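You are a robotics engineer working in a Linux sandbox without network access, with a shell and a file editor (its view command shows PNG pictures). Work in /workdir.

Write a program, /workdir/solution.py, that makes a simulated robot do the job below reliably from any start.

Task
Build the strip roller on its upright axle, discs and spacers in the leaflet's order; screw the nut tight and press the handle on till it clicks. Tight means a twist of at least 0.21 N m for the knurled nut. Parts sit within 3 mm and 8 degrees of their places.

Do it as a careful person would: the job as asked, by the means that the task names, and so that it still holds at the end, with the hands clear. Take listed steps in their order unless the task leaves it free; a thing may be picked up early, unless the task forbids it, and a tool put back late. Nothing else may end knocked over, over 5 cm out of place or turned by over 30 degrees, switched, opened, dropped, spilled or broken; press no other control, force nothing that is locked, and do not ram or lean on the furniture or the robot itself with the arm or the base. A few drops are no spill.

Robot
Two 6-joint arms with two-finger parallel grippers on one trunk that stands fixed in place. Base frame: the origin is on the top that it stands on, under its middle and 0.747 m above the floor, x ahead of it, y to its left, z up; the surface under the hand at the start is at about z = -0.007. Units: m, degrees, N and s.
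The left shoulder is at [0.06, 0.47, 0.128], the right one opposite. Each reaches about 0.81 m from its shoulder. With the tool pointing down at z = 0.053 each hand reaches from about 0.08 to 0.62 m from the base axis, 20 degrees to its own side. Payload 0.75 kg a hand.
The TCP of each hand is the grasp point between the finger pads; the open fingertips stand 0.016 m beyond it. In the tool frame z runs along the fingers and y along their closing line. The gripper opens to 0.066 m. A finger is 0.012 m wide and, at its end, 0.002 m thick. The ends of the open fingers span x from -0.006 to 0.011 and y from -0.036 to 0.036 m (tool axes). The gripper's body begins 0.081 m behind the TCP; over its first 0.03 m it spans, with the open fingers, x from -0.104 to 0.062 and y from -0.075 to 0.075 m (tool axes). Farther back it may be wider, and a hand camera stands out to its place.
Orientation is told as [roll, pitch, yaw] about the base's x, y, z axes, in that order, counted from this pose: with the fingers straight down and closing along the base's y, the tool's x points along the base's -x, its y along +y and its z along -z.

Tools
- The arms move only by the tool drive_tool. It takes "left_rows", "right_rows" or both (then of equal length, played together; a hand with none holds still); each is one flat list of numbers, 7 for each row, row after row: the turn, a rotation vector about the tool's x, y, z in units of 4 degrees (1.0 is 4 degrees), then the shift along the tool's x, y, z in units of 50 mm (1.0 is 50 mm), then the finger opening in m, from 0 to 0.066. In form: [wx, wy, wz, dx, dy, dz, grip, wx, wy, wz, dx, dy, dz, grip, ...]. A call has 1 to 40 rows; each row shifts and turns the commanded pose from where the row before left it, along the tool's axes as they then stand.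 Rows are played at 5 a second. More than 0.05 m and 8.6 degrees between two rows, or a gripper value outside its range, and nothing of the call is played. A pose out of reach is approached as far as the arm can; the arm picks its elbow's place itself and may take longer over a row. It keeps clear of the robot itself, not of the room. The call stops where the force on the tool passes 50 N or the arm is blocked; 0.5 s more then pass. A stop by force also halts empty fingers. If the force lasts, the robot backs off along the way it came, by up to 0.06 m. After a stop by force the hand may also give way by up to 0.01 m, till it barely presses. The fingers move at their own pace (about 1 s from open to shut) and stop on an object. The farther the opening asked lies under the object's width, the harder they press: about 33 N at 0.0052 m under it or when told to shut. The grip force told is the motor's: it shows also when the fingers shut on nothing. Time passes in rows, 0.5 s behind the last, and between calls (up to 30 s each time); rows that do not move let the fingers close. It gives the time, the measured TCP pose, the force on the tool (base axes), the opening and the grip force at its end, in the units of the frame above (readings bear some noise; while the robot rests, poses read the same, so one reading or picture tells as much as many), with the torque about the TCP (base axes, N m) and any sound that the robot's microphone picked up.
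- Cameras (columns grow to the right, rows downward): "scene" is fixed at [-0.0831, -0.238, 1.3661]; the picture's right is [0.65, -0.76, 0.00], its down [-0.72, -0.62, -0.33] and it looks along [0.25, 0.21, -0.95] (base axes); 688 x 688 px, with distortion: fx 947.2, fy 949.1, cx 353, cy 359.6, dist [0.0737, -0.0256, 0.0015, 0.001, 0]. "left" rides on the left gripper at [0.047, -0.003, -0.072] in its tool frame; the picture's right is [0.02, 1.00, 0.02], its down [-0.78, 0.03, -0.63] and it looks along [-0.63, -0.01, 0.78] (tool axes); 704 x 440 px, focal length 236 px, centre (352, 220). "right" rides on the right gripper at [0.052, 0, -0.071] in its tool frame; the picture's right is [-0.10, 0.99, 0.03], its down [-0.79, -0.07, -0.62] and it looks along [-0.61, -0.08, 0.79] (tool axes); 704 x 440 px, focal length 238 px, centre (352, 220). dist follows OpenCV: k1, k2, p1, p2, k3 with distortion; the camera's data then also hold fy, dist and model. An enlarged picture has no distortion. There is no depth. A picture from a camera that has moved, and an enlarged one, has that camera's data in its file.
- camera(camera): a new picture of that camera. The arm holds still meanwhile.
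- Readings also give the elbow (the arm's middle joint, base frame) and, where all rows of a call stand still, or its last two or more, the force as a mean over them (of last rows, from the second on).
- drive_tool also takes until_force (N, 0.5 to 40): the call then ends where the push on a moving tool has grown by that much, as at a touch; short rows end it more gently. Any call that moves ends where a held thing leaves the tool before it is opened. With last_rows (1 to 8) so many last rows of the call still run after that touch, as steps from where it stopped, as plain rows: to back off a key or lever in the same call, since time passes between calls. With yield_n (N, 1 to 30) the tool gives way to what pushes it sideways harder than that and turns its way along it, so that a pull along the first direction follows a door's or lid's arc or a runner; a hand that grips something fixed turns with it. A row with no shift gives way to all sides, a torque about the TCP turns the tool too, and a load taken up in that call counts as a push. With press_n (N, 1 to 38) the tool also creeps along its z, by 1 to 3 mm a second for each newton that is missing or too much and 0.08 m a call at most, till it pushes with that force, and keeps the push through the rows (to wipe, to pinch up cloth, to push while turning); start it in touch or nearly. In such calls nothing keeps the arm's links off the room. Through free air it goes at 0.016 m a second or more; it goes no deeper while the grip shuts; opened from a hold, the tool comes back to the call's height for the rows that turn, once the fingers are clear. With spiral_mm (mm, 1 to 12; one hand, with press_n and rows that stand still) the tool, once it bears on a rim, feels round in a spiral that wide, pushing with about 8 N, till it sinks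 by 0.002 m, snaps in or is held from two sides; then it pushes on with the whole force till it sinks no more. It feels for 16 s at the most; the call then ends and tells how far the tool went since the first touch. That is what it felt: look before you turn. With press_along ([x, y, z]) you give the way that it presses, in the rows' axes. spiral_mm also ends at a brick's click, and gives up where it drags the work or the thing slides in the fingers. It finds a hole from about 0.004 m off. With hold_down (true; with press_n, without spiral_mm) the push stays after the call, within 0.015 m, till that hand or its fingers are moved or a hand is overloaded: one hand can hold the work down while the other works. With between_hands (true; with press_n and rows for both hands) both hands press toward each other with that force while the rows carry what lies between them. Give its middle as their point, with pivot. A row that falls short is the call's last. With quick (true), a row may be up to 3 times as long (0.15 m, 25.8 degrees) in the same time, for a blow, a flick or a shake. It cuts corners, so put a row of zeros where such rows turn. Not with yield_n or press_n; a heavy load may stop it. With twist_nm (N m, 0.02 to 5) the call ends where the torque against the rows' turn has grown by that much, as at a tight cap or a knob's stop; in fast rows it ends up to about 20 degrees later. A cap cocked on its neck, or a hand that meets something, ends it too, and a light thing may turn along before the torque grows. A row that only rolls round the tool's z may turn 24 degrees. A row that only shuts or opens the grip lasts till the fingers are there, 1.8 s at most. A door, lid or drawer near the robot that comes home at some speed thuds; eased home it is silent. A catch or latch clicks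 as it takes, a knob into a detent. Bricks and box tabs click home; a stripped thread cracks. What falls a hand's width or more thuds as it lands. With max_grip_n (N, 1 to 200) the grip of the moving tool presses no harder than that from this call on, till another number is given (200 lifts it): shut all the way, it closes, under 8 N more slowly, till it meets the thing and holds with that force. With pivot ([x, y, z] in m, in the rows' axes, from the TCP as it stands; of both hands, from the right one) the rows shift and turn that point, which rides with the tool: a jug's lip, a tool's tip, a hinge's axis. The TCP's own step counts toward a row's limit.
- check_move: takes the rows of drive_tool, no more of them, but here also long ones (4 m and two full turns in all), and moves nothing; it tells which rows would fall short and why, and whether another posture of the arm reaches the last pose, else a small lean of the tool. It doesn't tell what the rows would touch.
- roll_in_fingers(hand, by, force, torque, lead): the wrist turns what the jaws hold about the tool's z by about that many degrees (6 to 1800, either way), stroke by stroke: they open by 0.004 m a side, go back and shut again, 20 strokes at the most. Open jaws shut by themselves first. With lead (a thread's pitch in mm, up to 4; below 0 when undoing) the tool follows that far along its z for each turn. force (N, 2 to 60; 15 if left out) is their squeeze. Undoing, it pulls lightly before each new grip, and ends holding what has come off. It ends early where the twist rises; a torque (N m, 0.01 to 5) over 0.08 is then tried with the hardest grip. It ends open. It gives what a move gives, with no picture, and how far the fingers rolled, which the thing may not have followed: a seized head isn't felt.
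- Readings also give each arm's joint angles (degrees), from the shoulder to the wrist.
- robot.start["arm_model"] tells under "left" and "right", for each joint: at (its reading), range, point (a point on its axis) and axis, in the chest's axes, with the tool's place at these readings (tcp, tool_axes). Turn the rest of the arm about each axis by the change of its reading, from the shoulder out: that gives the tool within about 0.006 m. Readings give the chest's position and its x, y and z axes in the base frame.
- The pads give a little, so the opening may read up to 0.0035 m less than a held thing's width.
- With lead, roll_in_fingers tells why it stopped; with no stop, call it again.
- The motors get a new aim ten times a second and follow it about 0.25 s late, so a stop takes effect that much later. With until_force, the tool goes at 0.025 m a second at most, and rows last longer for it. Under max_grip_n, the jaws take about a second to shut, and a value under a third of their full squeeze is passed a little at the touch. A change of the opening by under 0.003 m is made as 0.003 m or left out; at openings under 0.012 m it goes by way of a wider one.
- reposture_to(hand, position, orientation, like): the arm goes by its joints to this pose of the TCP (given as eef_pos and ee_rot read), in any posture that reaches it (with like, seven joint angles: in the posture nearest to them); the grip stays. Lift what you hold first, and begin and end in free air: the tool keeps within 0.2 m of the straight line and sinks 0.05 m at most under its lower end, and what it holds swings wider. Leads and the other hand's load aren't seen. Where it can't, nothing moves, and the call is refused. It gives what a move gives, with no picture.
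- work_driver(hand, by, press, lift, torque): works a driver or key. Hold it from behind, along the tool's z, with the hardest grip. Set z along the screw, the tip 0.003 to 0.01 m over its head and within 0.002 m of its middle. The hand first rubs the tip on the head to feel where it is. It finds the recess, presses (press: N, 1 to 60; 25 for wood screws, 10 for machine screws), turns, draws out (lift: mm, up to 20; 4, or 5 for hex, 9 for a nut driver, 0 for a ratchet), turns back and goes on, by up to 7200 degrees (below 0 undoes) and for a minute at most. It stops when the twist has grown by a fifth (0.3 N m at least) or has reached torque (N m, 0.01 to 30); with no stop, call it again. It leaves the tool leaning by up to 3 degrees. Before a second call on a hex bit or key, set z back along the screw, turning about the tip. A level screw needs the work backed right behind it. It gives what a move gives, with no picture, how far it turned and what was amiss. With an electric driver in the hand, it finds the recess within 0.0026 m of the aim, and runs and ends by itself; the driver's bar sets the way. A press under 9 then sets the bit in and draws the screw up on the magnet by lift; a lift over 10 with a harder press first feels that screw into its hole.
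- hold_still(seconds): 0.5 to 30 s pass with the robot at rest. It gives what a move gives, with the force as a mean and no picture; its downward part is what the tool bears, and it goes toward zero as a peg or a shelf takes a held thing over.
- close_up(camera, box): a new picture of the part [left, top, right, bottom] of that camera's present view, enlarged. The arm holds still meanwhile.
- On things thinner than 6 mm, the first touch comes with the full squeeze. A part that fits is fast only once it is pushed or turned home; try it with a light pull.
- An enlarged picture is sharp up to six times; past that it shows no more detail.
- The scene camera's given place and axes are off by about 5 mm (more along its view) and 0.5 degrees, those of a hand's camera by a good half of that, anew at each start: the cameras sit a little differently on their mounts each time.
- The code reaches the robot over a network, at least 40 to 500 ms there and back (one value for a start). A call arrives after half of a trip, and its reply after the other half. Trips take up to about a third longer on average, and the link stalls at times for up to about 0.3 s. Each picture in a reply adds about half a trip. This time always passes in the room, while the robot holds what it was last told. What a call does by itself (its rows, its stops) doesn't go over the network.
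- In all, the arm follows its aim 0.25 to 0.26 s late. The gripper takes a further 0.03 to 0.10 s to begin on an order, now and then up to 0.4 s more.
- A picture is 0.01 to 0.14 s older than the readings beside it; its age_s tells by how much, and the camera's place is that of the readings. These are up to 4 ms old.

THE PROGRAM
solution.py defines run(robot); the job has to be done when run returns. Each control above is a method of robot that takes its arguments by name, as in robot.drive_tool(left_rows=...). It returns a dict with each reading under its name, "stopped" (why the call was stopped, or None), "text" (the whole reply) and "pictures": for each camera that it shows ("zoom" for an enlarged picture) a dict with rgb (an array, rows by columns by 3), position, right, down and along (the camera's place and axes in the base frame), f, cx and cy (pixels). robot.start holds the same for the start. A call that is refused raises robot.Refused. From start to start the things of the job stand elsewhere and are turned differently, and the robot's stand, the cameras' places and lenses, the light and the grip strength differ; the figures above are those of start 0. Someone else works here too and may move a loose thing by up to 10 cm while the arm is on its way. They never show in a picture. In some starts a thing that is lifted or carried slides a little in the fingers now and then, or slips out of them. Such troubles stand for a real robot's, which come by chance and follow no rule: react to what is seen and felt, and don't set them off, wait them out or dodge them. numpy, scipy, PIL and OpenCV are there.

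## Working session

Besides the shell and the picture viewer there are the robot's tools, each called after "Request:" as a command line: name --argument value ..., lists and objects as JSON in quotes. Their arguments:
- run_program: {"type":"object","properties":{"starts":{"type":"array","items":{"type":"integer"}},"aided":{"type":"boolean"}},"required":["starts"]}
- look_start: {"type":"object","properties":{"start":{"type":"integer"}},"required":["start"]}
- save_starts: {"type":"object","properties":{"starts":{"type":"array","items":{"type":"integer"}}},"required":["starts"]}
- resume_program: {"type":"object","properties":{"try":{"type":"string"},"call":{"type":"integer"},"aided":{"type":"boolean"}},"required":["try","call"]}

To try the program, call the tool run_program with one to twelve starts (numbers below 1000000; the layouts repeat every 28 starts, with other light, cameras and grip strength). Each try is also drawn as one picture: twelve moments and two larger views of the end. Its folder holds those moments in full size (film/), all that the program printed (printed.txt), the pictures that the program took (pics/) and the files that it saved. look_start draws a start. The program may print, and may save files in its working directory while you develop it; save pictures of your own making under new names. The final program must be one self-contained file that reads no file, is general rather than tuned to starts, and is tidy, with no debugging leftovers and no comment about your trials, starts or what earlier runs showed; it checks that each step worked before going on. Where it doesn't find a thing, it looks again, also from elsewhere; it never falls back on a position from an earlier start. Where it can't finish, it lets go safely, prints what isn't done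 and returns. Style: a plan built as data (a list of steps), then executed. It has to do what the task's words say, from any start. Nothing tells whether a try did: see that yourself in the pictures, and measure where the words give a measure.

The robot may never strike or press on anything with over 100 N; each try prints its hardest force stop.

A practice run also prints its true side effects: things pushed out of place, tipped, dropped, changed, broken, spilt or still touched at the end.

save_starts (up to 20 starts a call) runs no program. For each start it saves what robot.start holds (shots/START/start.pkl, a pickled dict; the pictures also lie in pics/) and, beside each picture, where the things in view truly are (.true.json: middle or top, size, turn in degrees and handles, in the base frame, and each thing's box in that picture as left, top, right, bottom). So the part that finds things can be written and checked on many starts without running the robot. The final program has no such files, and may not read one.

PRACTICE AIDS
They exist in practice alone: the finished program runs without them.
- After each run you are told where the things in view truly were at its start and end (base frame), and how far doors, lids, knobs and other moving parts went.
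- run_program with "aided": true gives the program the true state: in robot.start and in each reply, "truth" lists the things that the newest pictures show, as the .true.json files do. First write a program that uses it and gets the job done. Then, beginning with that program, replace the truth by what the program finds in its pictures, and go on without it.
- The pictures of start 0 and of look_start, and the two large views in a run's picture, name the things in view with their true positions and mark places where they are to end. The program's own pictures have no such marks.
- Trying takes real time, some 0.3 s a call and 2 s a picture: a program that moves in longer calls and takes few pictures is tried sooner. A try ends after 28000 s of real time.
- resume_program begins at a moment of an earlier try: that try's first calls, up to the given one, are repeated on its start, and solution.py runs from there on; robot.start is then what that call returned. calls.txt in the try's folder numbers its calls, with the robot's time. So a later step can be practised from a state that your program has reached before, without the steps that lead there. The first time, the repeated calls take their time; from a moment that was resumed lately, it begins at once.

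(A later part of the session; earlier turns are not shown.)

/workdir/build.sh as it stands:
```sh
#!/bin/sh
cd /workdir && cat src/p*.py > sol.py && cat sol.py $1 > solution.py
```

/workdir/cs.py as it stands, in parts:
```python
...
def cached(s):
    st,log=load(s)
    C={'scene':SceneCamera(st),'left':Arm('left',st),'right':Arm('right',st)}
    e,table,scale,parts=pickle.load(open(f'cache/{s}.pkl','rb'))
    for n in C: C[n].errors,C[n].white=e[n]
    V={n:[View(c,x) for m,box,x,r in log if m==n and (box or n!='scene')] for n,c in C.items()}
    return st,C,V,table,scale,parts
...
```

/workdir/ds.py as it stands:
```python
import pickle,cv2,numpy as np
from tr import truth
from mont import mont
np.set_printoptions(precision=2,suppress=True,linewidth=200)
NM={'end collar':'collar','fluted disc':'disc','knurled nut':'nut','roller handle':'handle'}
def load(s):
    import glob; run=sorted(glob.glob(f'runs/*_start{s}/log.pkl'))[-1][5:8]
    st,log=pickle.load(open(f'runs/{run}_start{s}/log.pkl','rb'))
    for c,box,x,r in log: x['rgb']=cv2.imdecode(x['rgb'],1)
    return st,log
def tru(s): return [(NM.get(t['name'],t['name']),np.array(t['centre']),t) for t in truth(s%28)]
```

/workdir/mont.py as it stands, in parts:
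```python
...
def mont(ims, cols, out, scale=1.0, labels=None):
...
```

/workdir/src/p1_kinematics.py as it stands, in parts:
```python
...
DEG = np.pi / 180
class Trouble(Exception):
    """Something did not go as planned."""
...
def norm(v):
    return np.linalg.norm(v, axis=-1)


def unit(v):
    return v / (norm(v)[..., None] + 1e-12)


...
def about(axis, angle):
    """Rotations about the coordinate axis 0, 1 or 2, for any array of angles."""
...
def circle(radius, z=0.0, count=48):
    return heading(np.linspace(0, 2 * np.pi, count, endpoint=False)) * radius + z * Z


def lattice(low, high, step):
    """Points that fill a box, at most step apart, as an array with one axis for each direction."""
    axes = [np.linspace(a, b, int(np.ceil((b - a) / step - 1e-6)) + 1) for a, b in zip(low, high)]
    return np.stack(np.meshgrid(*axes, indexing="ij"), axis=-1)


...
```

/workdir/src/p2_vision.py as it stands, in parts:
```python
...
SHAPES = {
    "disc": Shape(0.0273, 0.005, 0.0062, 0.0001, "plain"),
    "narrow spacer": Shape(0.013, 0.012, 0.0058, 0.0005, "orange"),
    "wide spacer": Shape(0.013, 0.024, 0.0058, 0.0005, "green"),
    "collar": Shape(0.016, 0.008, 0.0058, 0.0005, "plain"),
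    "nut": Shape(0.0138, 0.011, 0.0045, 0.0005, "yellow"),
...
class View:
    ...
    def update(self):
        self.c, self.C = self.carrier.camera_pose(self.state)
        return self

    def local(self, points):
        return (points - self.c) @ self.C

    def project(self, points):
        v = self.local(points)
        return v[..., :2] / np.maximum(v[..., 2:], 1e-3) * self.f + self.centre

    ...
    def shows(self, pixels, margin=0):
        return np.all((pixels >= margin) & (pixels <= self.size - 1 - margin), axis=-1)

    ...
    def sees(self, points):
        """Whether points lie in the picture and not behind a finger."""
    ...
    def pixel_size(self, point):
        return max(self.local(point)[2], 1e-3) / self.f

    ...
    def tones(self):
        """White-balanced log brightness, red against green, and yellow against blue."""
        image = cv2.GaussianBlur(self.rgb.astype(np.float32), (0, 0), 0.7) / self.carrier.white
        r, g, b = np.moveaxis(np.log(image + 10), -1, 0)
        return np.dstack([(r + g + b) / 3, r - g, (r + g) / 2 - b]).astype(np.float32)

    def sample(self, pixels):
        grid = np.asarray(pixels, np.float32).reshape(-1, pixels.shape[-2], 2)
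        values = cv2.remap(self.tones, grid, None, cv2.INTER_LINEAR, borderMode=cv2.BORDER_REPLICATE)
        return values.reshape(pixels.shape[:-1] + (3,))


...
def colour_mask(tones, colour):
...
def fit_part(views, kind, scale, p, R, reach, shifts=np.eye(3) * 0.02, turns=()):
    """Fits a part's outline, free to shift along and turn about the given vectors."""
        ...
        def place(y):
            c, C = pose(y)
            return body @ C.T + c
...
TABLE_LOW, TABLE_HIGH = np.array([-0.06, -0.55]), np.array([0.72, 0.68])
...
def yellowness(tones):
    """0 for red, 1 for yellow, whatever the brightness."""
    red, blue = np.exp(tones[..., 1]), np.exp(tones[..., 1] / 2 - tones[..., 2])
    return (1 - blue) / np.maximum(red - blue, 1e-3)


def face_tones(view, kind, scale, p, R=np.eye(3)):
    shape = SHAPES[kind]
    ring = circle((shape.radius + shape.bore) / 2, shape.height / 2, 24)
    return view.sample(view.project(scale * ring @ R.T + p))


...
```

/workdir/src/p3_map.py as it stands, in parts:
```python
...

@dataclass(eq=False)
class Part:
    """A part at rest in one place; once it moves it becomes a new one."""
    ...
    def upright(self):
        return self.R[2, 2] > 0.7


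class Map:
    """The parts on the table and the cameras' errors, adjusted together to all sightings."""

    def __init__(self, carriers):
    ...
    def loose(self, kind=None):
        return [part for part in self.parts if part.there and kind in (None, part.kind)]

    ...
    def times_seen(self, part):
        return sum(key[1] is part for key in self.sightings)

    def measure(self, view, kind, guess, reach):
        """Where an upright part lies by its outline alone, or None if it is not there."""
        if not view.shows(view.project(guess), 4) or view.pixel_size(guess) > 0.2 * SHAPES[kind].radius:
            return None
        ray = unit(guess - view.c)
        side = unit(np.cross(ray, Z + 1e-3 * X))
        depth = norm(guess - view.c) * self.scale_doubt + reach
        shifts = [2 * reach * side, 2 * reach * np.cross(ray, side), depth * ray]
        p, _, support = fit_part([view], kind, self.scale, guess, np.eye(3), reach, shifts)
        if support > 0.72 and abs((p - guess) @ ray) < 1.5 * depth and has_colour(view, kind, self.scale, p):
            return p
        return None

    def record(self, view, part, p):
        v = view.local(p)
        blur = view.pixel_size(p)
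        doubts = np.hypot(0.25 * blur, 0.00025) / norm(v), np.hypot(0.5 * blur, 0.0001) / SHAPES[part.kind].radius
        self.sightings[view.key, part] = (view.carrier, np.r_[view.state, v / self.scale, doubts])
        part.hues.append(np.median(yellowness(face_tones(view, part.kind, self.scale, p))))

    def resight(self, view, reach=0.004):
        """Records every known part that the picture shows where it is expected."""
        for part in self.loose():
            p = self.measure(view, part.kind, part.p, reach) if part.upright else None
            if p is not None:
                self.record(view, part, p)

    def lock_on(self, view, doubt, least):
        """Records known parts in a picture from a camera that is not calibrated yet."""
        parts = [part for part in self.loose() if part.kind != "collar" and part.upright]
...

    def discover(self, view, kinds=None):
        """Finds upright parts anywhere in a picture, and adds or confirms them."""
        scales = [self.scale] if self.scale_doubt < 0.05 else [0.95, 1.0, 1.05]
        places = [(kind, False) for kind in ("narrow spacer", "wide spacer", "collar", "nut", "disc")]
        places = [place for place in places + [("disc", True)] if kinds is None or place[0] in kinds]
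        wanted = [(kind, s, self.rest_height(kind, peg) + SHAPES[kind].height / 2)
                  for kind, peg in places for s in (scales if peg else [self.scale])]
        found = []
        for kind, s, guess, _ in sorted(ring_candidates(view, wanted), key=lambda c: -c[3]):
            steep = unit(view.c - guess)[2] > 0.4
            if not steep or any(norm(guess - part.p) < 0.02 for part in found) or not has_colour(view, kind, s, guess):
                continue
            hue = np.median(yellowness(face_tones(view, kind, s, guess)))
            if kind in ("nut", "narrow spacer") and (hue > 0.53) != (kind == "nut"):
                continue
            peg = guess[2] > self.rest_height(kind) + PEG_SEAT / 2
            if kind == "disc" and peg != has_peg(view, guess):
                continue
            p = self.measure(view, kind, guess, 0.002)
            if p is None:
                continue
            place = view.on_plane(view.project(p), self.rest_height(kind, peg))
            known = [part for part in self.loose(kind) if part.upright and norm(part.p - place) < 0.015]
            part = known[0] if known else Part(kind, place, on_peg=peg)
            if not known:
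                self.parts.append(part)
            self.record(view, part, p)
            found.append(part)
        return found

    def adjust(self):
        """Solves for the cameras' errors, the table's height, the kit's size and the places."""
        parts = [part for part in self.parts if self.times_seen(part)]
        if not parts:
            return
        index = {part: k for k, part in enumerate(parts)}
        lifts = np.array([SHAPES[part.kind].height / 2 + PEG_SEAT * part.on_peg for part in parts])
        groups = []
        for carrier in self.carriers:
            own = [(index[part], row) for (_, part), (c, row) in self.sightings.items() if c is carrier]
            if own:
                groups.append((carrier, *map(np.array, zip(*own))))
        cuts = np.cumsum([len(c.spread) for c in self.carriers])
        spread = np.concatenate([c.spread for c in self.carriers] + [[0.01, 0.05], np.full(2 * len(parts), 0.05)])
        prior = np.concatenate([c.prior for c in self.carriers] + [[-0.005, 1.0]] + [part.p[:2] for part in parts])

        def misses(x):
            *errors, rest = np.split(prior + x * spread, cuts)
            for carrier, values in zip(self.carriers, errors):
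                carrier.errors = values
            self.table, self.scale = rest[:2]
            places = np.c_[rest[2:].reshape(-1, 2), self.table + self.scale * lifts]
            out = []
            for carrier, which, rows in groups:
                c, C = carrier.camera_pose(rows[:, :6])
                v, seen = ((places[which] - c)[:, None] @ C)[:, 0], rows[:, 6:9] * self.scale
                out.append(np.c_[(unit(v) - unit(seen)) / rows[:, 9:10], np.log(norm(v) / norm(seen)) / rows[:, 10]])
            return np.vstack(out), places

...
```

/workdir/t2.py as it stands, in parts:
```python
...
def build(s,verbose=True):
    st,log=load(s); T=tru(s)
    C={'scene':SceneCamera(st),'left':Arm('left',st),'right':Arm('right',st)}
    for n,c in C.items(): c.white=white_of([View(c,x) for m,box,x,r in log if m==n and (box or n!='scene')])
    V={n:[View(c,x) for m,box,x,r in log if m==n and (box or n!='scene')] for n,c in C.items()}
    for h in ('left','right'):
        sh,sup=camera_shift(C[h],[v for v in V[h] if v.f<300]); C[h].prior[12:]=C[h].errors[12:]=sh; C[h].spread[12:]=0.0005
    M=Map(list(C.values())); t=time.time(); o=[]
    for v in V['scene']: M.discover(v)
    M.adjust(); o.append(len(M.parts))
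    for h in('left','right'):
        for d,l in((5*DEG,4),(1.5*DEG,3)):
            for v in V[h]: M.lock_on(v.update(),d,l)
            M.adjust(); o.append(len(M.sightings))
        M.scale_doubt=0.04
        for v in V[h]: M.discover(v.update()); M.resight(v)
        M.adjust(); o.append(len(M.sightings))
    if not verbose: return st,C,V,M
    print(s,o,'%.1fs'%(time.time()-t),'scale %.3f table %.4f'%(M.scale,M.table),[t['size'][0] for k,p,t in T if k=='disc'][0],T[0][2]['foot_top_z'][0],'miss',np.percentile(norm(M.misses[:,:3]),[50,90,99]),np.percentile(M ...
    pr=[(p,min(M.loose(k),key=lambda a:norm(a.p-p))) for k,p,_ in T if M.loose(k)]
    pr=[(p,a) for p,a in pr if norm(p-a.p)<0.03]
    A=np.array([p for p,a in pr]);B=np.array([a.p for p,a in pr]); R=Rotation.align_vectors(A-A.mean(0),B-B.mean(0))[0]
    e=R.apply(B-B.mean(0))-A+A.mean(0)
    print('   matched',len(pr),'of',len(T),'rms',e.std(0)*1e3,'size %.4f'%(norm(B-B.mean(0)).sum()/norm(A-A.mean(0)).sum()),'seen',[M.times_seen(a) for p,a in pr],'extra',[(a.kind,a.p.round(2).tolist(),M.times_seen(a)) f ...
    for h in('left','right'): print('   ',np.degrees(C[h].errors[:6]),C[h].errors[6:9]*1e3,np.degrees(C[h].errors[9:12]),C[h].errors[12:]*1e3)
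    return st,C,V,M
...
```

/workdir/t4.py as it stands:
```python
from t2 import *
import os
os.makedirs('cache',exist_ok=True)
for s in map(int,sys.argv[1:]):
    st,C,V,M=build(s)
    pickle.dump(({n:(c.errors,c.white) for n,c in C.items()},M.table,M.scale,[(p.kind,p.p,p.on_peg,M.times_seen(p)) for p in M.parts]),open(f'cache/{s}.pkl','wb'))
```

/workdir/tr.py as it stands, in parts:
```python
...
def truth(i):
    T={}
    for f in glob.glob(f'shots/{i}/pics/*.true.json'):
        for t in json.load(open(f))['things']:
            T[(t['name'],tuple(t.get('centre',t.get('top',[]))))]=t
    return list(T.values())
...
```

View /workdir/v/a.png

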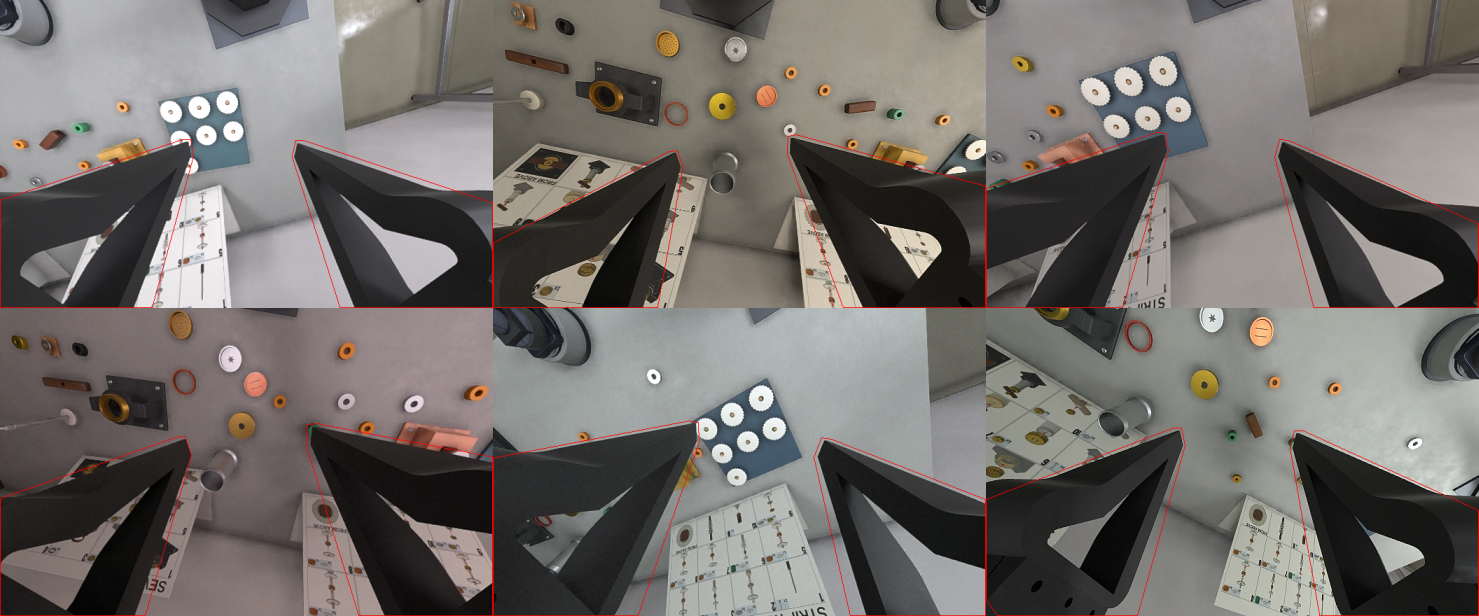

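```bash
cd /workdir && python3 - <<'E'
s=open('src/p3_map.py').read()
s=s.replace('''        v = view.local(p)
        blur = view.pixel_size(p)
        doubts = np.hypot(0.25 * blur, 0.00025) / norm(v), np.hypot(0.5 * blur, 0.0001) / SHAPES[part.kind].radius
        self.sightings[view.key, part] = (view.carrier, np.r_[view.state, v / self.scale, doubts])
''','''        v, blur, radius = view.local(p), view.pixel_size(p), SHAPES[kind or part.kind].radius
        doubts = np.hypot(0.25 * blur, 0.00025) / norm(v), np.hypot(0.5 * blur, 0.0001) / radius
        self.sightings[view.key, part] = (view.carrier, np.r_[view.state, v / (self.scale * radius), doubts])
''').replace("def record(self, view, part, p):","def record(self, view, part, p, kind=None):")
s=s.replace("rows[:, 6:9] * self.scale\n","rows[:, 6:9] * self.scale * radii[which]\n")
s=s.replace('''        groups = []
''','''        radii = np.array([[SHAPES[part.kind].radius] for part in parts])
        groups = []
''')
s=s.replace('''    def discover(self, view, kinds=None):
        """Finds upright parts anywhere in a picture, and adds or confirms them."""
''','''    def discover(self, view, places=USUAL_PLACES):
        """Finds upright parts, given as (kind, on a peg), anywhere in a picture."""
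''').replace('''        places = [(kind, False) for kind in ("narrow spacer", "wide spacer", "collar", "nut", "disc")]
        places = [place for place in places + [("disc", True)] if kinds is None or place[0] in kinds]
''','')
s=s.replace('''            hue = np.median(yellowness(face_tones(view, kind, s, guess)))
            if kind in ("nut", "narrow spacer") and (hue > 0.53) != (kind == "nut"):
                continue
''','')
s=s.replace('''known = [part for part in self.loose(kind) if part.upright and norm(part.p - place) < 0.015]''','''known = [part for part in self.loose() if norm(part.p - place) < 0.015
                     and (part.kind == kind or {part.kind, kind} == set(LOOK_ALIKES))]''')
s=s.replace('''            self.record(view, part, p)
            found.append(part)
        return found
''','''            self.record(view, part, p, kind)
            found.append(part)
        return found

    def sort_out(self):
        """Drops false finds beyond the kit's numbers, and tells the nut from the narrow spacers."""
        for kinds in (["disc"], ["wide spacer"], ["collar"], LOOK_ALIKES):
            parts = sorted((part for part in self.parts if part.kind in kinds), key=self.times_seen, reverse=True)
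            for k, part in enumerate(parts):
                if k >= sum(KIT[kind] for kind in kinds) or self.times_seen(part) < 3:
                    self.parts.remove(part)
        alike = sorted((part for part in self.parts if part.kind in LOOK_ALIKES), key=lambda part: part.hue)
        for part in alike:
            part.kind = "narrow spacer"
        if len(alike) > 1 and alike[-1].hue > alike[-2].hue + 0.1 or len(alike) == sum(map(KIT.get, LOOK_ALIKES)):
            alike[-1].kind = "nut"
''')
s=s.replace('''        return self.R[2, 2] > 0.7
''','''        return self.R[2, 2] > 0.7

    @property
    def hue(self):
        return np.percentile(self.hues, 30)
''')
s=s.replace('''@dataclass(eq=False)
class Part:''','''KIT = {"disc": 7, "narrow spacer": 4, "wide spacer": 2, "collar": 2, "nut": 1, "handle": 1}
LOOK_ALIKES = ["narrow spacer", "nut"]
USUAL_PLACES = [(kind, kind == "disc") for kind in KIT if kind != "handle"]


@dataclass(eq=False)
class Part:''')
s=s.replace("if not view.shows(view.project(guess), 4) or","if not view.sees(guess) or")
open('src/p3_map.py','w').write(s)
s=open('t2.py').read()
s=s.replace('''    if not verbose''','''    o.append([(p.kind[:3],M.times_seen(p)) for p in M.parts if min(norm(p.p-q) for k,q,_ in T)>0.03]); M.sort_out(); M.adjust()
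    for v in sum(V.values(),[]): M.resight(v.update())
    M.adjust(); o.append(len(M.sightings)); o.append(sorted(round(float(p.hue),2) for p in M.parts if p.kind in LOOK_ALIKES))
    if not verbose''').replace("M.discover(v.update()); M.resight(v)","M.discover(v.update())")
s=s.replace('''    for h in('left','right'): print''','''    for h in(): print''').replace(",'extra',[(a.kind,a.p.round(2).tolist(),M.times_seen(a)) for a in M.parts if a not in [b for p,b in pr]]","").replace("[M.times_seen(a) for p,a in pr]","sorted(M.times_seen(a) for p,a in pr)[:4]")
open('t2.py','w').write(s)
E
./build.sh; export OMP_NUM_THREADS=1 OPENBLAS_NUM_THREADS=1
(python3 t4.py 31 34 35 29 30 33 36 40 > /tmp/a.txt &  python3 t4.py 37 52 53 41 45 28 32 55 > /tmp/b.txt; wait); cat /tmp/a.txt /tmp/b.txt | cut -c1-300
```

```text
Traceback (most recent call last):
  File "/workdir/t4.py", line 5, in <module>
    st,C,V,M=build(s)
             ~~~~~^^^
  File "/workdir/t2.py", line 21, in build
    o.append([(p.kind[:3],M.times_seen(p)) for p in M.parts if min(norm(p.p-q) for k,q,_ in T)>0.03]); M.sort_out(); M.adjust()
                                                                                                                     ~~~~~~~~^^
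  File "/workdir/sol.py", line 683, in adjust
    own = [(index[part], row) for (_, part), (c, row) in self.sightings.items() if c is carrier]
            ~~~~~^^^^^^
KeyError: Part(kind='collar', p=array([0.52, 0.19, 0.  ]), R=array([[1., 0., 0.],
       [0., 1., 0.],
       [0., 0., 1.]]), on_peg=np.False_, there=True, hues=[np.float32(0.41609862), np.float32(0.37598133)])
Traceback (most recent call last):
  File "/workdir/t4.py", line 5, in <module>
    st,C,V,M=build(s)
             ~~~~~^^^
  File "/workdir/t2.py", line 21, in build
    o.append([(p.kind[:3],M.times_seen(p)) for p in M.parts if min(norm(p.p-q) for k,q,_ in T)>0.03]); M.sort_out(); M.adjust()
                                                                                                                     ~~~~~~~~^^
  File "/workdir/sol.py", line 683, in adjust
    own = [(index[part], row) for (_, part), (c, row) in self.sightings.items() if c is carrier]
            ~~~~~^^^^^^
KeyError: Part(kind='collar', p=array([-0.02, -0.04,  0.  ]), R=array([[1., 0., 0.],
       [0., 1., 0.],
       [0., 0., 1.]]), on_peg=np.False_, there=True, hues=[np.float32(-147.84204)])
```

```bash
cd /workdir && python3 - <<'E'
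s=open('src/p3_map.py').read()
s=s.replace("in self.sightings.items() if c is carrier]","in self.sightings.items()\n                   if c is carrier and part in index]")
open('src/p3_map.py','w').write(s)
E
./build.sh; export OMP_NUM_THREADS=1 OPENBLAS_NUM_THREADS=1
(python3 t4.py 31 34 35 29 30 33 36 40 > /tmp/a.txt &  python3 t4.py 37 52 53 41 45 28 32 55 > /tmp/b.txt; wait); cat /tmp/a.txt /tmp/b.txt | tr -d "'" | tr -s ' '| cut -c1-300
```

```text
31 [5, 46, 52, 195, 288, 290, 381, [(col, 2), (col, 1), (col, 3), (col, 3), (col, 1)], 398, [0.46, 0.49, 0.5, 0.5, 0.7]] 23.9s scale 0.920 table -0.0019 0.052 -0.002 miss [0.51 1.11 2.82] [-1. -0.35 0.86]
 matched 16 of 16 rms [0.36 0.79 0.17] size 0.9968 seen [17, 19, 19, 22]
34 [7, 35, 39, 166, 260, 268, 325, [(col, 1), (col, 2), (col, 3)], 337, [0.5, 0.5, 0.51, 0.52, 0.78]] 23.6s scale 1.012 table -0.0043 0.057 -0.003 miss [0.72 1.64 3.06] [-1.04 -0.15 0.59]
 matched 16 of 16 rms [0.35 0.4 0.16] size 0.9991 seen [13, 14, 15, 16]
35 [11, 85, 100, 198, 275, 290, 382, [(col, 1), (nut, 1), (col, 4), (col, 2)], 396, [0.4, 0.41, 0.42, 0.42, 0.59]] 24.9s scale 0.923 table -0.0031 0.052 -0.006 miss [0.59 1.63 3.19] [-1.19 -0.39 0.8 ]
 matched 16 of 16 rms [0.29 0.49 0.21] size 1.0012 seen [19, 21, 21, 22]
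29 [9, 34, 40, 115, 154, 154, 175, [(col, 1), (col, 1)], 184, [0.39, 0.43, 0.44, 0.44, 0.68]] 12.5s scale 0.978 table -0.0037 0.055 -0.005 miss [0.61 1.21 3.43] [-0.93 -0.25 0.64]
 matched 16 of 16 rms [0.39 0.36 0.17] size 1.0004 seen [7, 8, 9, 10]
30 [12, 89, 89, 126, 140, 144, 153, [], 160, [0.28, 0.32, 0.32, 0.35, 0.6]] 13.9s scale 0.925 table 0.0004 0.052 0.0 miss [0.61 1.6 2.8 ] [-1.13 -0.27 0.77]
 matched 16 of 16 rms [0.26 0.26 0.22] size 1.0003 seen [4, 7, 8, 8]
33 [13, 87, 96, 108, 145, 151, 188, [(nar, 11), (col, 1), (col, 2)], 196, [0.2, 0.25, 0.25, 0.26, 0.67]] 14.0s scale 0.986 table -0.0063 0.055 -0.006 miss [0.92 3.36 8.71] [-1.1 -0.29 0.79]
 matched 15 of 16 rms [0.43 0.79 0.14] size 1.0038 seen [7, 7, 8, 10]
36 [15, 65, 74, 117, 140, 147, 172, [(col, 1)], 181, [0.39, 0.4, 0.41, 0.42, 0.69]] 13.7s scale 1.016 table -0.0050 0.057 -0.005 miss [0.64 1.32 3.02] [-1.26 -0.24 0.73]
 matched 16 of 16 rms [0.3 0.42 0.15] size 1.0012 seen [3, 3, 4, 8]
40 [13, 84, 96, 111, 119, 129, 147, [(col, 1), (col, 1)], 151, [0.46, 0.46, 0.47, 0.48, 0.61]] 12.0s scale 1.004 table 0.0015 0.057 0.0 miss [0.69 1.69 2.72] [-1.06 -0.17 0.85]
 matched 15 of 16 rms [0.27 0.29 0.18] size 1.0001 seen [3, 4, 4, 7]
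37 [7, 76, 80, 211, 270, 288, 343, [(col, 1), (col, 3)], 369, [0.27, 0.3, 0.31, 0.31, 0.64]] 24.1s scale 1.003 table -0.0035 0.057 -0.01 miss [0.55 1.34 2.28] [-0.83 -0.08 0.54]
 matched 16 of 16 rms [0.51 0.72 0.13] size 0.9961 seen [14, 16, 16, 18]
52 [14, 98, 105, 192, 205, 210, 267, [(col, 1), (col, 1), (col, 1), (col, 2), (col, 4)], 316, [0.34, 0.4, 0.41, 0.43, 0.68]] 25.7s scale 1.057 table -0.0058 0.058 -0.006 miss [0.65 1.7 3.08] [-1.47 -0. 0.87]
 matched 16 of 16 rms [0.53 0.49 0.26] size 1.0030 seen [4, 5, 13, 15]
53 [16, 148, 154, 219, 254, 264, 323, [(col, 1), (col, 1), (col, 2), (col, 2)], 377, [0.31, 0.32, 0.34, 0.35, 0.79]] 27.7s scale 0.914 table -0.0086 0.052 -0.01 miss [0.57 1.26 3.45] [-1.15 -0.35 0.88]
 matched 16 of 16 rms [0.33 0.76 0.15] size 0.9964 seen [15, 18, 18, 19]
41 [16, 98, 102, 123, 140, 142, 154, [(col, 1), (col, 1), (col, 1)], 163, [0.34, 0.36, 0.38, 0.39, 0.78]] 13.5s scale 0.991 table -0.0012 0.056 -0.002 miss [0.59 1.59 3.23] [-1.08 -0.37 1.32]
 matched 16 of 16 rms [0.39 0.52 0.14] size 1.0026 seen [3, 7, 7, 7]
45 [17, 85, 91, 115, 132, 134, 169, [(col, 1), (col, 1), (col, 1), (col, 1)], 176, [0.41, 0.41, 0.43, 0.45, 0.62]] 13.6s scale 1.001 table -0.0022 0.057 -0.003 miss [0.66 1.68 4.65] [-1.14 -0.37 1.02]
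 matched 16 of 16 rms [0.27 0.29 0.15] size 1.0002 seen [5, 6, 7, 7]
28 [13, 66, 70, 97, 126, 132, 158, [], 175, [0.31, 0.32, 0.33, 0.33, 0.56]] 13.2s scale 1.002 table -0.0093 0.057 -0.007 miss [0.79 1.7 4.61] [-0.77 -0.25 0.65]
 matched 16 of 16 rms [0.3 0.87 0.16] size 1.0033 seen [5, 7, 7, 7]
32 [4, 17, 26, 104, 144, 151, 171, [(col, 1), (col, 1)], 196, [0.41, 0.45, 0.46, 0.47, 0.75]] 11.9s scale 0.929 table -0.0068 0.052 -0.006 miss [0.51 1.33 2.41] [-1.23 -0.23 0.9 ]
 matched 16 of 16 rms [0.36 0.33 0.23] size 0.9996 seen [3, 4, 5, 7]
55 [9, 17, 17, 55, 103, 116, 136, [(col, 1)], 145, [0.34, 0.35, 0.36, 0.39, 0.64]] 11.2s scale 1.020 table -0.0074 0.057 -0.007 miss [0.81 1.96 4.89] [-1.14 -0.28 0.76]
 matched 15 of 16 rms [0.28 0.59 0.23] size 1.0016 seen [6, 7, 7, 7]
```

```bash
cd /workdir && cat > t10.py <<'E'
from t2 import *
for i in (24,5,3,2,9): print(i,{t['name'][:6]:tuple(round(x*1000) for x in t['size'][::2]) for t in truth(i)})
for s in (33,52):
    st,C,V,M=build(s,False)
    rows=[(c.name,key,part,row) for cc in M.carriers for (key,part),(c,row) in M.sightings.items() if c is cc and part in M.parts]
    K={v.key:i for n in V for i,v in enumerate(V[n])}
    d=collections.defaultdict(list); e=collections.defaultdict(list); pp=collections.defaultdict(list)
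    for (n,key,part,row),m in zip(rows,M.misses):
        d[n[0]+str(K[key])].append(m[:2]*row[9]*1e3); pp[part].append(norm(m[:3]))
        if row[10]<0.04: e[part.kind[:4]].append(m[3]*row[10]*100)
    print(s,{k:(len(v),np.mean(v,0).round().astype(int).tolist(),round(float(np.std(v,0).mean()),1)) for k,v in d.items()})
    print({k:round(float(np.median(v)),1) for k,v in e.items()},[(p.kind[:3],round(float(np.median(v)),1)) for p,v in pp.items()])
    for h in('left','right'): print('   ',np.degrees(C[h].errors[:6]),C[h].errors[6:9]*1e3,np.degrees(C[h].errors[9:12]),C[h].errors[12:]*1e3)
E
python3 t10.py | tr -d "'"; tail -5 runs/008_start33/printed.txt | cut -c1-300
```

```text
24 {end co: (34, 8), fluted: (58, 5), wide s: (27, 25), narrow: (27, 13), knurle: (29, 12)}
5 {end co: (32, 8), fluted: (55, 5), wide s: (26, 24), narrow: (26, 12), knurle: (28, 11), roller: (25, 61)}
3 {end co: (30, 7), fluted: (52, 5), wide s: (24, 22), narrow: (24, 11), knurle: (26, 10)}
2 {end co: (30, 8), fluted: (52, 5), wide s: (24, 23), narrow: (24, 11), knurle: (26, 10)}
9 {end co: (33, 8), fluted: (57, 5), wide s: (27, 25), narrow: (27, 12), knurle: (29, 11)}
33 {s0: (1, [1, 0], 0.0), s1: (2, [0, 0], 0.1), s2: (1, [0, 0], 0.0), s3: (5, [0, 0], 0.2), s4: (8, [0, 0], 0.2), s7: (1, [0, 0], 0.0), s8: (2, [0, 0], 0.4), l0: (7, [0, 0], 0.7), l2: (10, [0, 0], 0.7), l3: (6, [0, 0], 0.4), l4: (14, [-1, 0], 0.7), l5: (5, [-1, 0], 0.2), l6: (10, [0, 0], 0.5), l7: (5, [0, 0], 0.2), l9: (9, [0, 0], 0.4), l10: (7, [0, 0], 0.2), l11: (9, [0, 0], 0.4), l12: (7, [0, 0], 0.3), l1: (2, [0, 0], 0.3), r0: (3, [1, 1], 1.8), r2: (11, [-2, -2], 2.9), r3: (4, [-4, -2], 2.0), r4: (9, [1, 1], 1.3), r6: (14, [0, -1], 1.2), r9: (12, [0, 0], 0.7), r11: (8, [0, -1], 1.7), r12: (6, [0, 0], 1.6), r5: (3, [2, 0], 1.2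), r7: (3, [1, -2], 1.3), r8: (2, [1, 0], 0.3), r10: (6, [0, 1], 0.5)}
{disc: 0.3, narr: -0.8, wide: -1.9, nut: -0.2, coll: -0.1} [(dis, 0.8), (nar, 1.3), (nar, 1.5), (dis, 0.6), (dis, 0.8), (dis, 0.6), (dis, 0.6), (wid, 1.1), (nar, 0.8), (dis, 0.5), (nut, 1.8), (nar, 1.4), (col, 1.4), (dis, 0.6), (col, 1.6), (wid, 1.2)]
    [ 0.98 -0.08 -0.64 -4.2  -0.42 -1.91] [-0.77  4.11 -1.36] [ 0.22 -0.14 -0.01] [-2.51 -1.75  2.1 ]
    [ 2.36  1.51 -0.4  -7.07  1.78 -2.34] [6.75 0.   3.44] [ 0.4  -0.45 -0.01] [ 0.87 -1.46 -4.31]
52 {s1: (1, [0, 0], 0.0), s4: (12, [0, 0], 0.1), s5: (3, [0, 0], 0.1), s7: (1, [0, 0], 0.0), l1: (11, [0, 0], 0.5), l2: (5, [0, 0], 0.5), l5: (9, [0, 0], 0.4), l6: (10, [0, 0], 0.4), l7: (9, [0, 0], 0.6), l8: (8, [0, 0], 0.6), l9: (10, [0, 0], 0.3), l10: (8, [0, 0], 0.2), l11: (5, [0, 0], 0.7), l12: (4, [0, 0], 0.3), l13: (5, [0, 1], 0.4), l14: (6, [0, 0], 0.2), l15: (5, [0, 0], 0.4), l16: (5, [0, 0], 0.3), l17: (6, [0, 0], 0.3), l18: (5, [0, 0], 0.3), l25: (9, [0, 0], 0.4), l26: (12, [0, 0], 0.3), l27: (11, [0, 0], 0.4), l0: (8, [0, -1], 0.3), l3: (9, [0, 0], 0.3), l4: (10, [0, 1], 0.6), l19: (2, [0, 0], 0.2), l20: (1, [1, -1], 0.0), l21: (1, [0, 0], 0.0), r14: (13, [0, 0], 0.3), r17: (10, [0, 1], 0.3), r27: (4, [0, 0], 1.0), r19: (7, [0, -1], 0.3), r26: (5, [-1, -1], 0.7), r0: (1, [0, 0], 0.0), r1: (3, [0, 0], 0.4), r3: (4, [1, -1], 0.4), r4: (1, [-1, 4], 0.0), r5: (1, [0, 1], 0.0), r6: (4, [0, 0], 0.3), r7: (7, [0, 0], 0.6), r8: (1, [0, -1], 0.0), r9: (8, [0, 0], 0.7), r10: (3, [-1, 0], 0.7), r12: (6, [0, -1], 0.5), r13: (9, [0, 0], 0.5), r16: (6, [1, 0], 0.4), r18: (7, [0, 0], 0.4), r21: (1, [-1, -1], 0.0), r25: (8, [-1, 0], 1.1), r15: (6, [1, 0], 0.4), r20: (1, [-1, -1], 0.0)}
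{nut: -3.6, coll: -0.7, wide: -4.5, narr: -4.3, disc: 1.3} [(nut, 0.6), (col, 1.6), (wid, 0.3), (wid, 0.6), (nar, 0.2), (nar, 0.7), (dis, 0.5), (dis, 0.5), (dis, 0.9), (dis, 0.7), (dis, 0.7), (dis, 0.6), (col, 0.7), (nar, 1.0), (dis, 0.8), (nar, 1.0)]
    [ 0.38 -0.14 -0.24 -0.52  2.36  1.84] [-0.05  2.45 -0.26] [0.06 0.01 0.01] [ 2.27 -1.29 -2.96]
    [-0.53 -0.44  0.29  2.68  1.96  0.8 ] [ 3.53 -2.15  0.65] [0.04 0.05 0.  ] [-4.14  0.84  5.6 ]
```

```bash
cd /workdir && sed -i 's/np.hypot(0.5 \* blur, 0.0001) \/ radius/np.hypot(0.5 * blur + 1500 * blur ** 2, 0.00005) \/ radius/' src/p3_map.py && cat > src/p4_room.py <<'E'


# ----------------------------------------------------------------------------- the rest of the table

def stereo_points(view, others):
    """Edge points of a picture, placed in depth by matching them in pictures taken beside it."""
    slope = np.abs(np.gradient(view.tones[..., 0], axis=1))
    keep = (slope > 0.016) & (slope >= cv2.dilate(slope, np.ones((3, 5))))
    pixels = np.argwhere(keep & ~ndimage.binary_dilation(view.fingers, iterations=3))[:, ::-1]
    pixels = pixels[::len(pixels) // 4000 + 1]
    patches = pixels[:, None] + np.mgrid[-3:4, -2:3:2].reshape(2, -1).T
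    rays = view.rays(patches).astype(np.float32)
    depths = 1 / np.linspace(1 / 0.14, 1 / 0.9, 130)

    def shades(picture, u):
        values = picture.sample(u)[..., 0]
        return values - 0.8 * values.mean(axis=1, keepdims=True)

    own = shades(view, patches)
    cost = np.array([np.max([norm(shades(other, other.project(view.c + depth * rays)) - own) for other in others], axis=0)
                     for depth in depths]) / norm(own - own.mean(axis=1, keepdims=True))
    best = cost.argmin(axis=0)
    rival = np.where(np.abs(np.arange(len(depths))[:, None] - best) > 3, cost, np.inf).min(axis=0)
    return (view.c + depths[best, None] * view.rays(pixels))[cost.min(axis=0) < 0.75 * np.minimum(rival, 1)]


def point_cloud(sweeps):
    """Surface points on which the pictures of more than one place agree."""
    sets = [stereo_points(b, [a, c]) for sweep in sweeps for a, b, c in zip(sweep, sweep[1:], sweep[2:])]
    points = np.vstack(sets)
    points = points[sum(cKDTree(own).query(points)[0] < 0.008 for own in sets) >= 2]
    return points[cKDTree(points).query(points, k=5)[0][:, -1] < 0.025]


def warm_map(views, height, cell=0.002):
    """For each spot of a level plane, the share of the pictures that show it in a warm colour."""
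    grid = lattice([*TABLE_LOW, height], [*TABLE_HIGH, height], cell)[:, :, 0]
    warm, seen = np.zeros((2, *grid.shape[:2]), np.float32)
    for view in views:
        sees = view.sees(grid)
        warm += sees & colour_mask(view.sample(view.project(grid)) * 1.2, "orange")
        seen += sees
    return grid, warm / np.maximum(seen, 1)


def find_rectangles(grid, share, depth, width, yaws, count):
    """The places and turns at which a filled rectangle matches the map best, with their scores."""
    cell = grid[1, 0, 0] - grid[0, 0, 0]
    half = int(np.hypot(depth, width) / 2 / cell) + 6
    offsets = np.dstack([*np.mgrid[-half:half + 1, -half:half + 1] * cell])
    scores = []
    for yaw in yaws:
        outside = np.max(np.abs(offsets @ about(2, yaw)[:2, :2]) - [depth / 2, width / 2], axis=-1)
        inner, outer = np.clip(-outside / cell, 0, 1), np.clip(outside / cell, 0, 1) * (outside < 0.008)
        scores.append(cv2.filter2D(share ** 2, -1, inner / inner.sum() - outer / outer.sum()))
    best, turn = np.max(scores, axis=0), np.argmax(scores, axis=0)
    peaks = sorted(map(tuple, np.argwhere((best == cv2.dilate(best, np.ones((25, 25)))) & (best > 0.1))),
                   key=lambda k: -best[k])
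    return [(grid[k].copy(), yaws[turn[k]], best[k]) for k in peaks[:count]]


def lying(yaw):
    """The axes of a part that lies on its side, its z pointing along the heading yaw."""
    return about(2, yaw) @ about(1, np.pi / 2)


def fit_lying(views, kind, scale, p, R, reach, rise=0.001):
    return fit_part(views, kind, scale, p, R, reach, np.diag([0.01, 0.01, rise]), [0.3 * Z])


def find_handles(views, scale, table):
    """Places where the handle may lie, the likeliest first."""
    shape = SHAPES["handle"]
    grid, share = warm_map(views, table + scale * shape.radius)
    found = []
    for p, yaw, score in find_rectangles(grid, share, scale * shape.height, 2 * scale * shape.radius,
                                         np.arange(0, 180, 6) * DEG, 8):
        near = sorted((view for view in views if view.sees(p)), key=lambda view: view.pixel_size(p))[:5]
        if near:
            p, R, support = fit_lying(near, "handle", scale, p, lying(yaw), 0.004)
            found.append((support + 0.3 * score, p, R))
    return [(p, R) for score, p, R in sorted(found, key=lambda item: -item[0]) if score > 0.65]


STAND_PLATE = np.array([0.080, 0.124, 0.008])
STAND_BLOCK = np.array([0.068, 0.076, 0.052])


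@dataclass
class Leaflet:
    """The leaflet's plane: its lower left corner, its axes as the reader sees them, and its width."""
    corner: np.ndarray
    right: np.ndarray
    up: np.ndarray
    width: float

    def at(self, u, v):
        """Points of the page, in units of its width."""
        return self.corner + self.width * (np.multiply.outer(u, self.right) + np.multiply.outer(v, self.up))


def find_leaflet(cloud, stand, table):
    """The leaning page nearest to the stand."""
    points = cloud[(cloud[:, 2] > table + 0.03) & (norm((cloud - stand)[:, :2]) > 0.08)]
    near = points[norm((points - stand)[:, :2]) < 0.38]
    if len(near) < 100:
        raise Trouble("the leaflet is not to be seen")
    a, b, c = near[np.random.default_rng(0).integers(len(near), size=(3, 400))]
    normals = unit(np.cross(b - a, c - a))
    close = np.abs(normals @ near.T - np.sum(normals * a, axis=1)[:, None]) < 0.005
    page = near[close[np.argmax(close.sum(axis=1) * (norm(normals) > 0.5))]]
    middle = page.mean(axis=0)
    normal = np.linalg.svd(page - middle, full_matrices=False)[2][2]
    normal *= np.sign(normal @ (stand - middle))
    right = unit(np.cross(Z, normal))
    up = np.cross(normal, right)
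    along = np.sort((points[np.abs((points - middle) @ normal) < 0.007] - middle) @ right)
    along = max(np.split(along, np.nonzero(np.diff(along) > 0.045)[0] + 1), key=len)
    left_edge, right_edge = np.percentile(along, [0.7, 99.3])
    return Leaflet(middle + left_edge * right + (table - middle[2]) / up[2] * up, right, up, right_edge - left_edge)
E
./build.sh; cat > t9.py <<'E'
from cs import *
ims=[];pages=[]
for s in (31,34,35,37,52,53):
    st,C,V,table,scale,parts=cached(s); t0=time.time(); sw=[]
    for h in('left','right'):
        R=[v for v in V[h] if v.f<300]; sw+=[R[:8],R[8:17]]
    B=point_cloud(sw); np.save(f'cache/{s}.npy',B); t1=time.time(); al=sum(V.values(),[])
    (p,yaw,sc),*o=find_rectangles(*warm_map(al,table+0.008),.08,.124,np.arange(-90,90,2)*DEG,2)
    Hs=find_handles(al,scale,table); L=find_leaflet(B,p,table)
    print(s,len(B),'%.1f %.1f'%(t1-t0,time.time()-t1),p,round(yaw/DEG),sc,o[0][2],[(q*1000).round() for q,R in Hs],'%.3f'%L.width,L.up,L.corner)
    im=np.zeros((300,560,3),np.uint8); cm=cv2.applyColorMap(np.arange(256,dtype=np.uint8)[None],cv2.COLORMAP_JET)[0]
    for q in B[B[:,2].argsort()]:
        if q[2]>-0.03: cv2.circle(im,(int(280-q[1]*400),int(280-q[0]*400)),1,cm[int(np.clip((q[2]+.02)*750,0,255))].tolist(),-1)
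    for q,R in Hs: cv2.circle(im,(int(280-q[1]*400),int(280-q[0]*400)),15,(255,255,255))
    u,v=np.meshgrid(np.linspace(-.05,1.05,385),np.linspace(.8,-.05,300)); G=L.at(u,v)
    best=max(al,key=lambda w:w.sees(G[50:200]).mean()**3*unit(w.c-G[150,190])@np.cross(L.right,L.up)/w.pixel_size(G[150,190]))
    ims.append(np.hstack([im,cv2.remap(best.rgb,best.project(G).astype(np.float32),None,cv2.INTER_LINEAR)[:,:,::-1]]))
mont(ims,2,'v/a.png',1)
E
rm v/a.png; python3 t9.py
```

```text
31 12867 10.0 4.4 [0.34 0.04 0.01] 0 0.80492306 0.35611436 [array([ 238., -112.,   10.])] 0.428 [0.5  0.   0.86] [ 0.5   0.25 -0.  ]
34 11164 9.6 4.0 [ 0.35 -0.03  0.  ] 4 0.73631334 0.34496224 [array([ 407., -228.,    7.])] 0.399 [0.5  0.05 0.86] [ 0.49  0.15 -0.  ]
35 10620 10.3 4.3 [0.38 0.03 0.  ] -2 0.78204364 0.33295324 [array([ 346., -232.,    8.])] 0.402 [0.5  0.01 0.87] [ 0.52  0.29 -0.  ]
37 11455 11.2 4.1 [ 0.37 -0.05  0.  ] 6 0.7549017 0.30554375 [array([ 326., -169.,    8.])] 0.450 [0.5  0.05 0.86] [ 0.51  0.24 -0.  ]
52 8162 8.8 4.3 [0.36 0.06 0.  ] 2 0.67973924 0.3184227 [array([389., -76.,   9.])] 0.456 [0.5  0.01 0.87] [ 0.53  0.26 -0.01]
53 11428 13.0 4.1 [ 0.39  0.12 -0.  ] -6 0.7547697 0.2953203 [array([496., 154.,   3.])] 0.417 [ 0.5  -0.06  0.86] [ 0.57  0.27 -0.01]
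```

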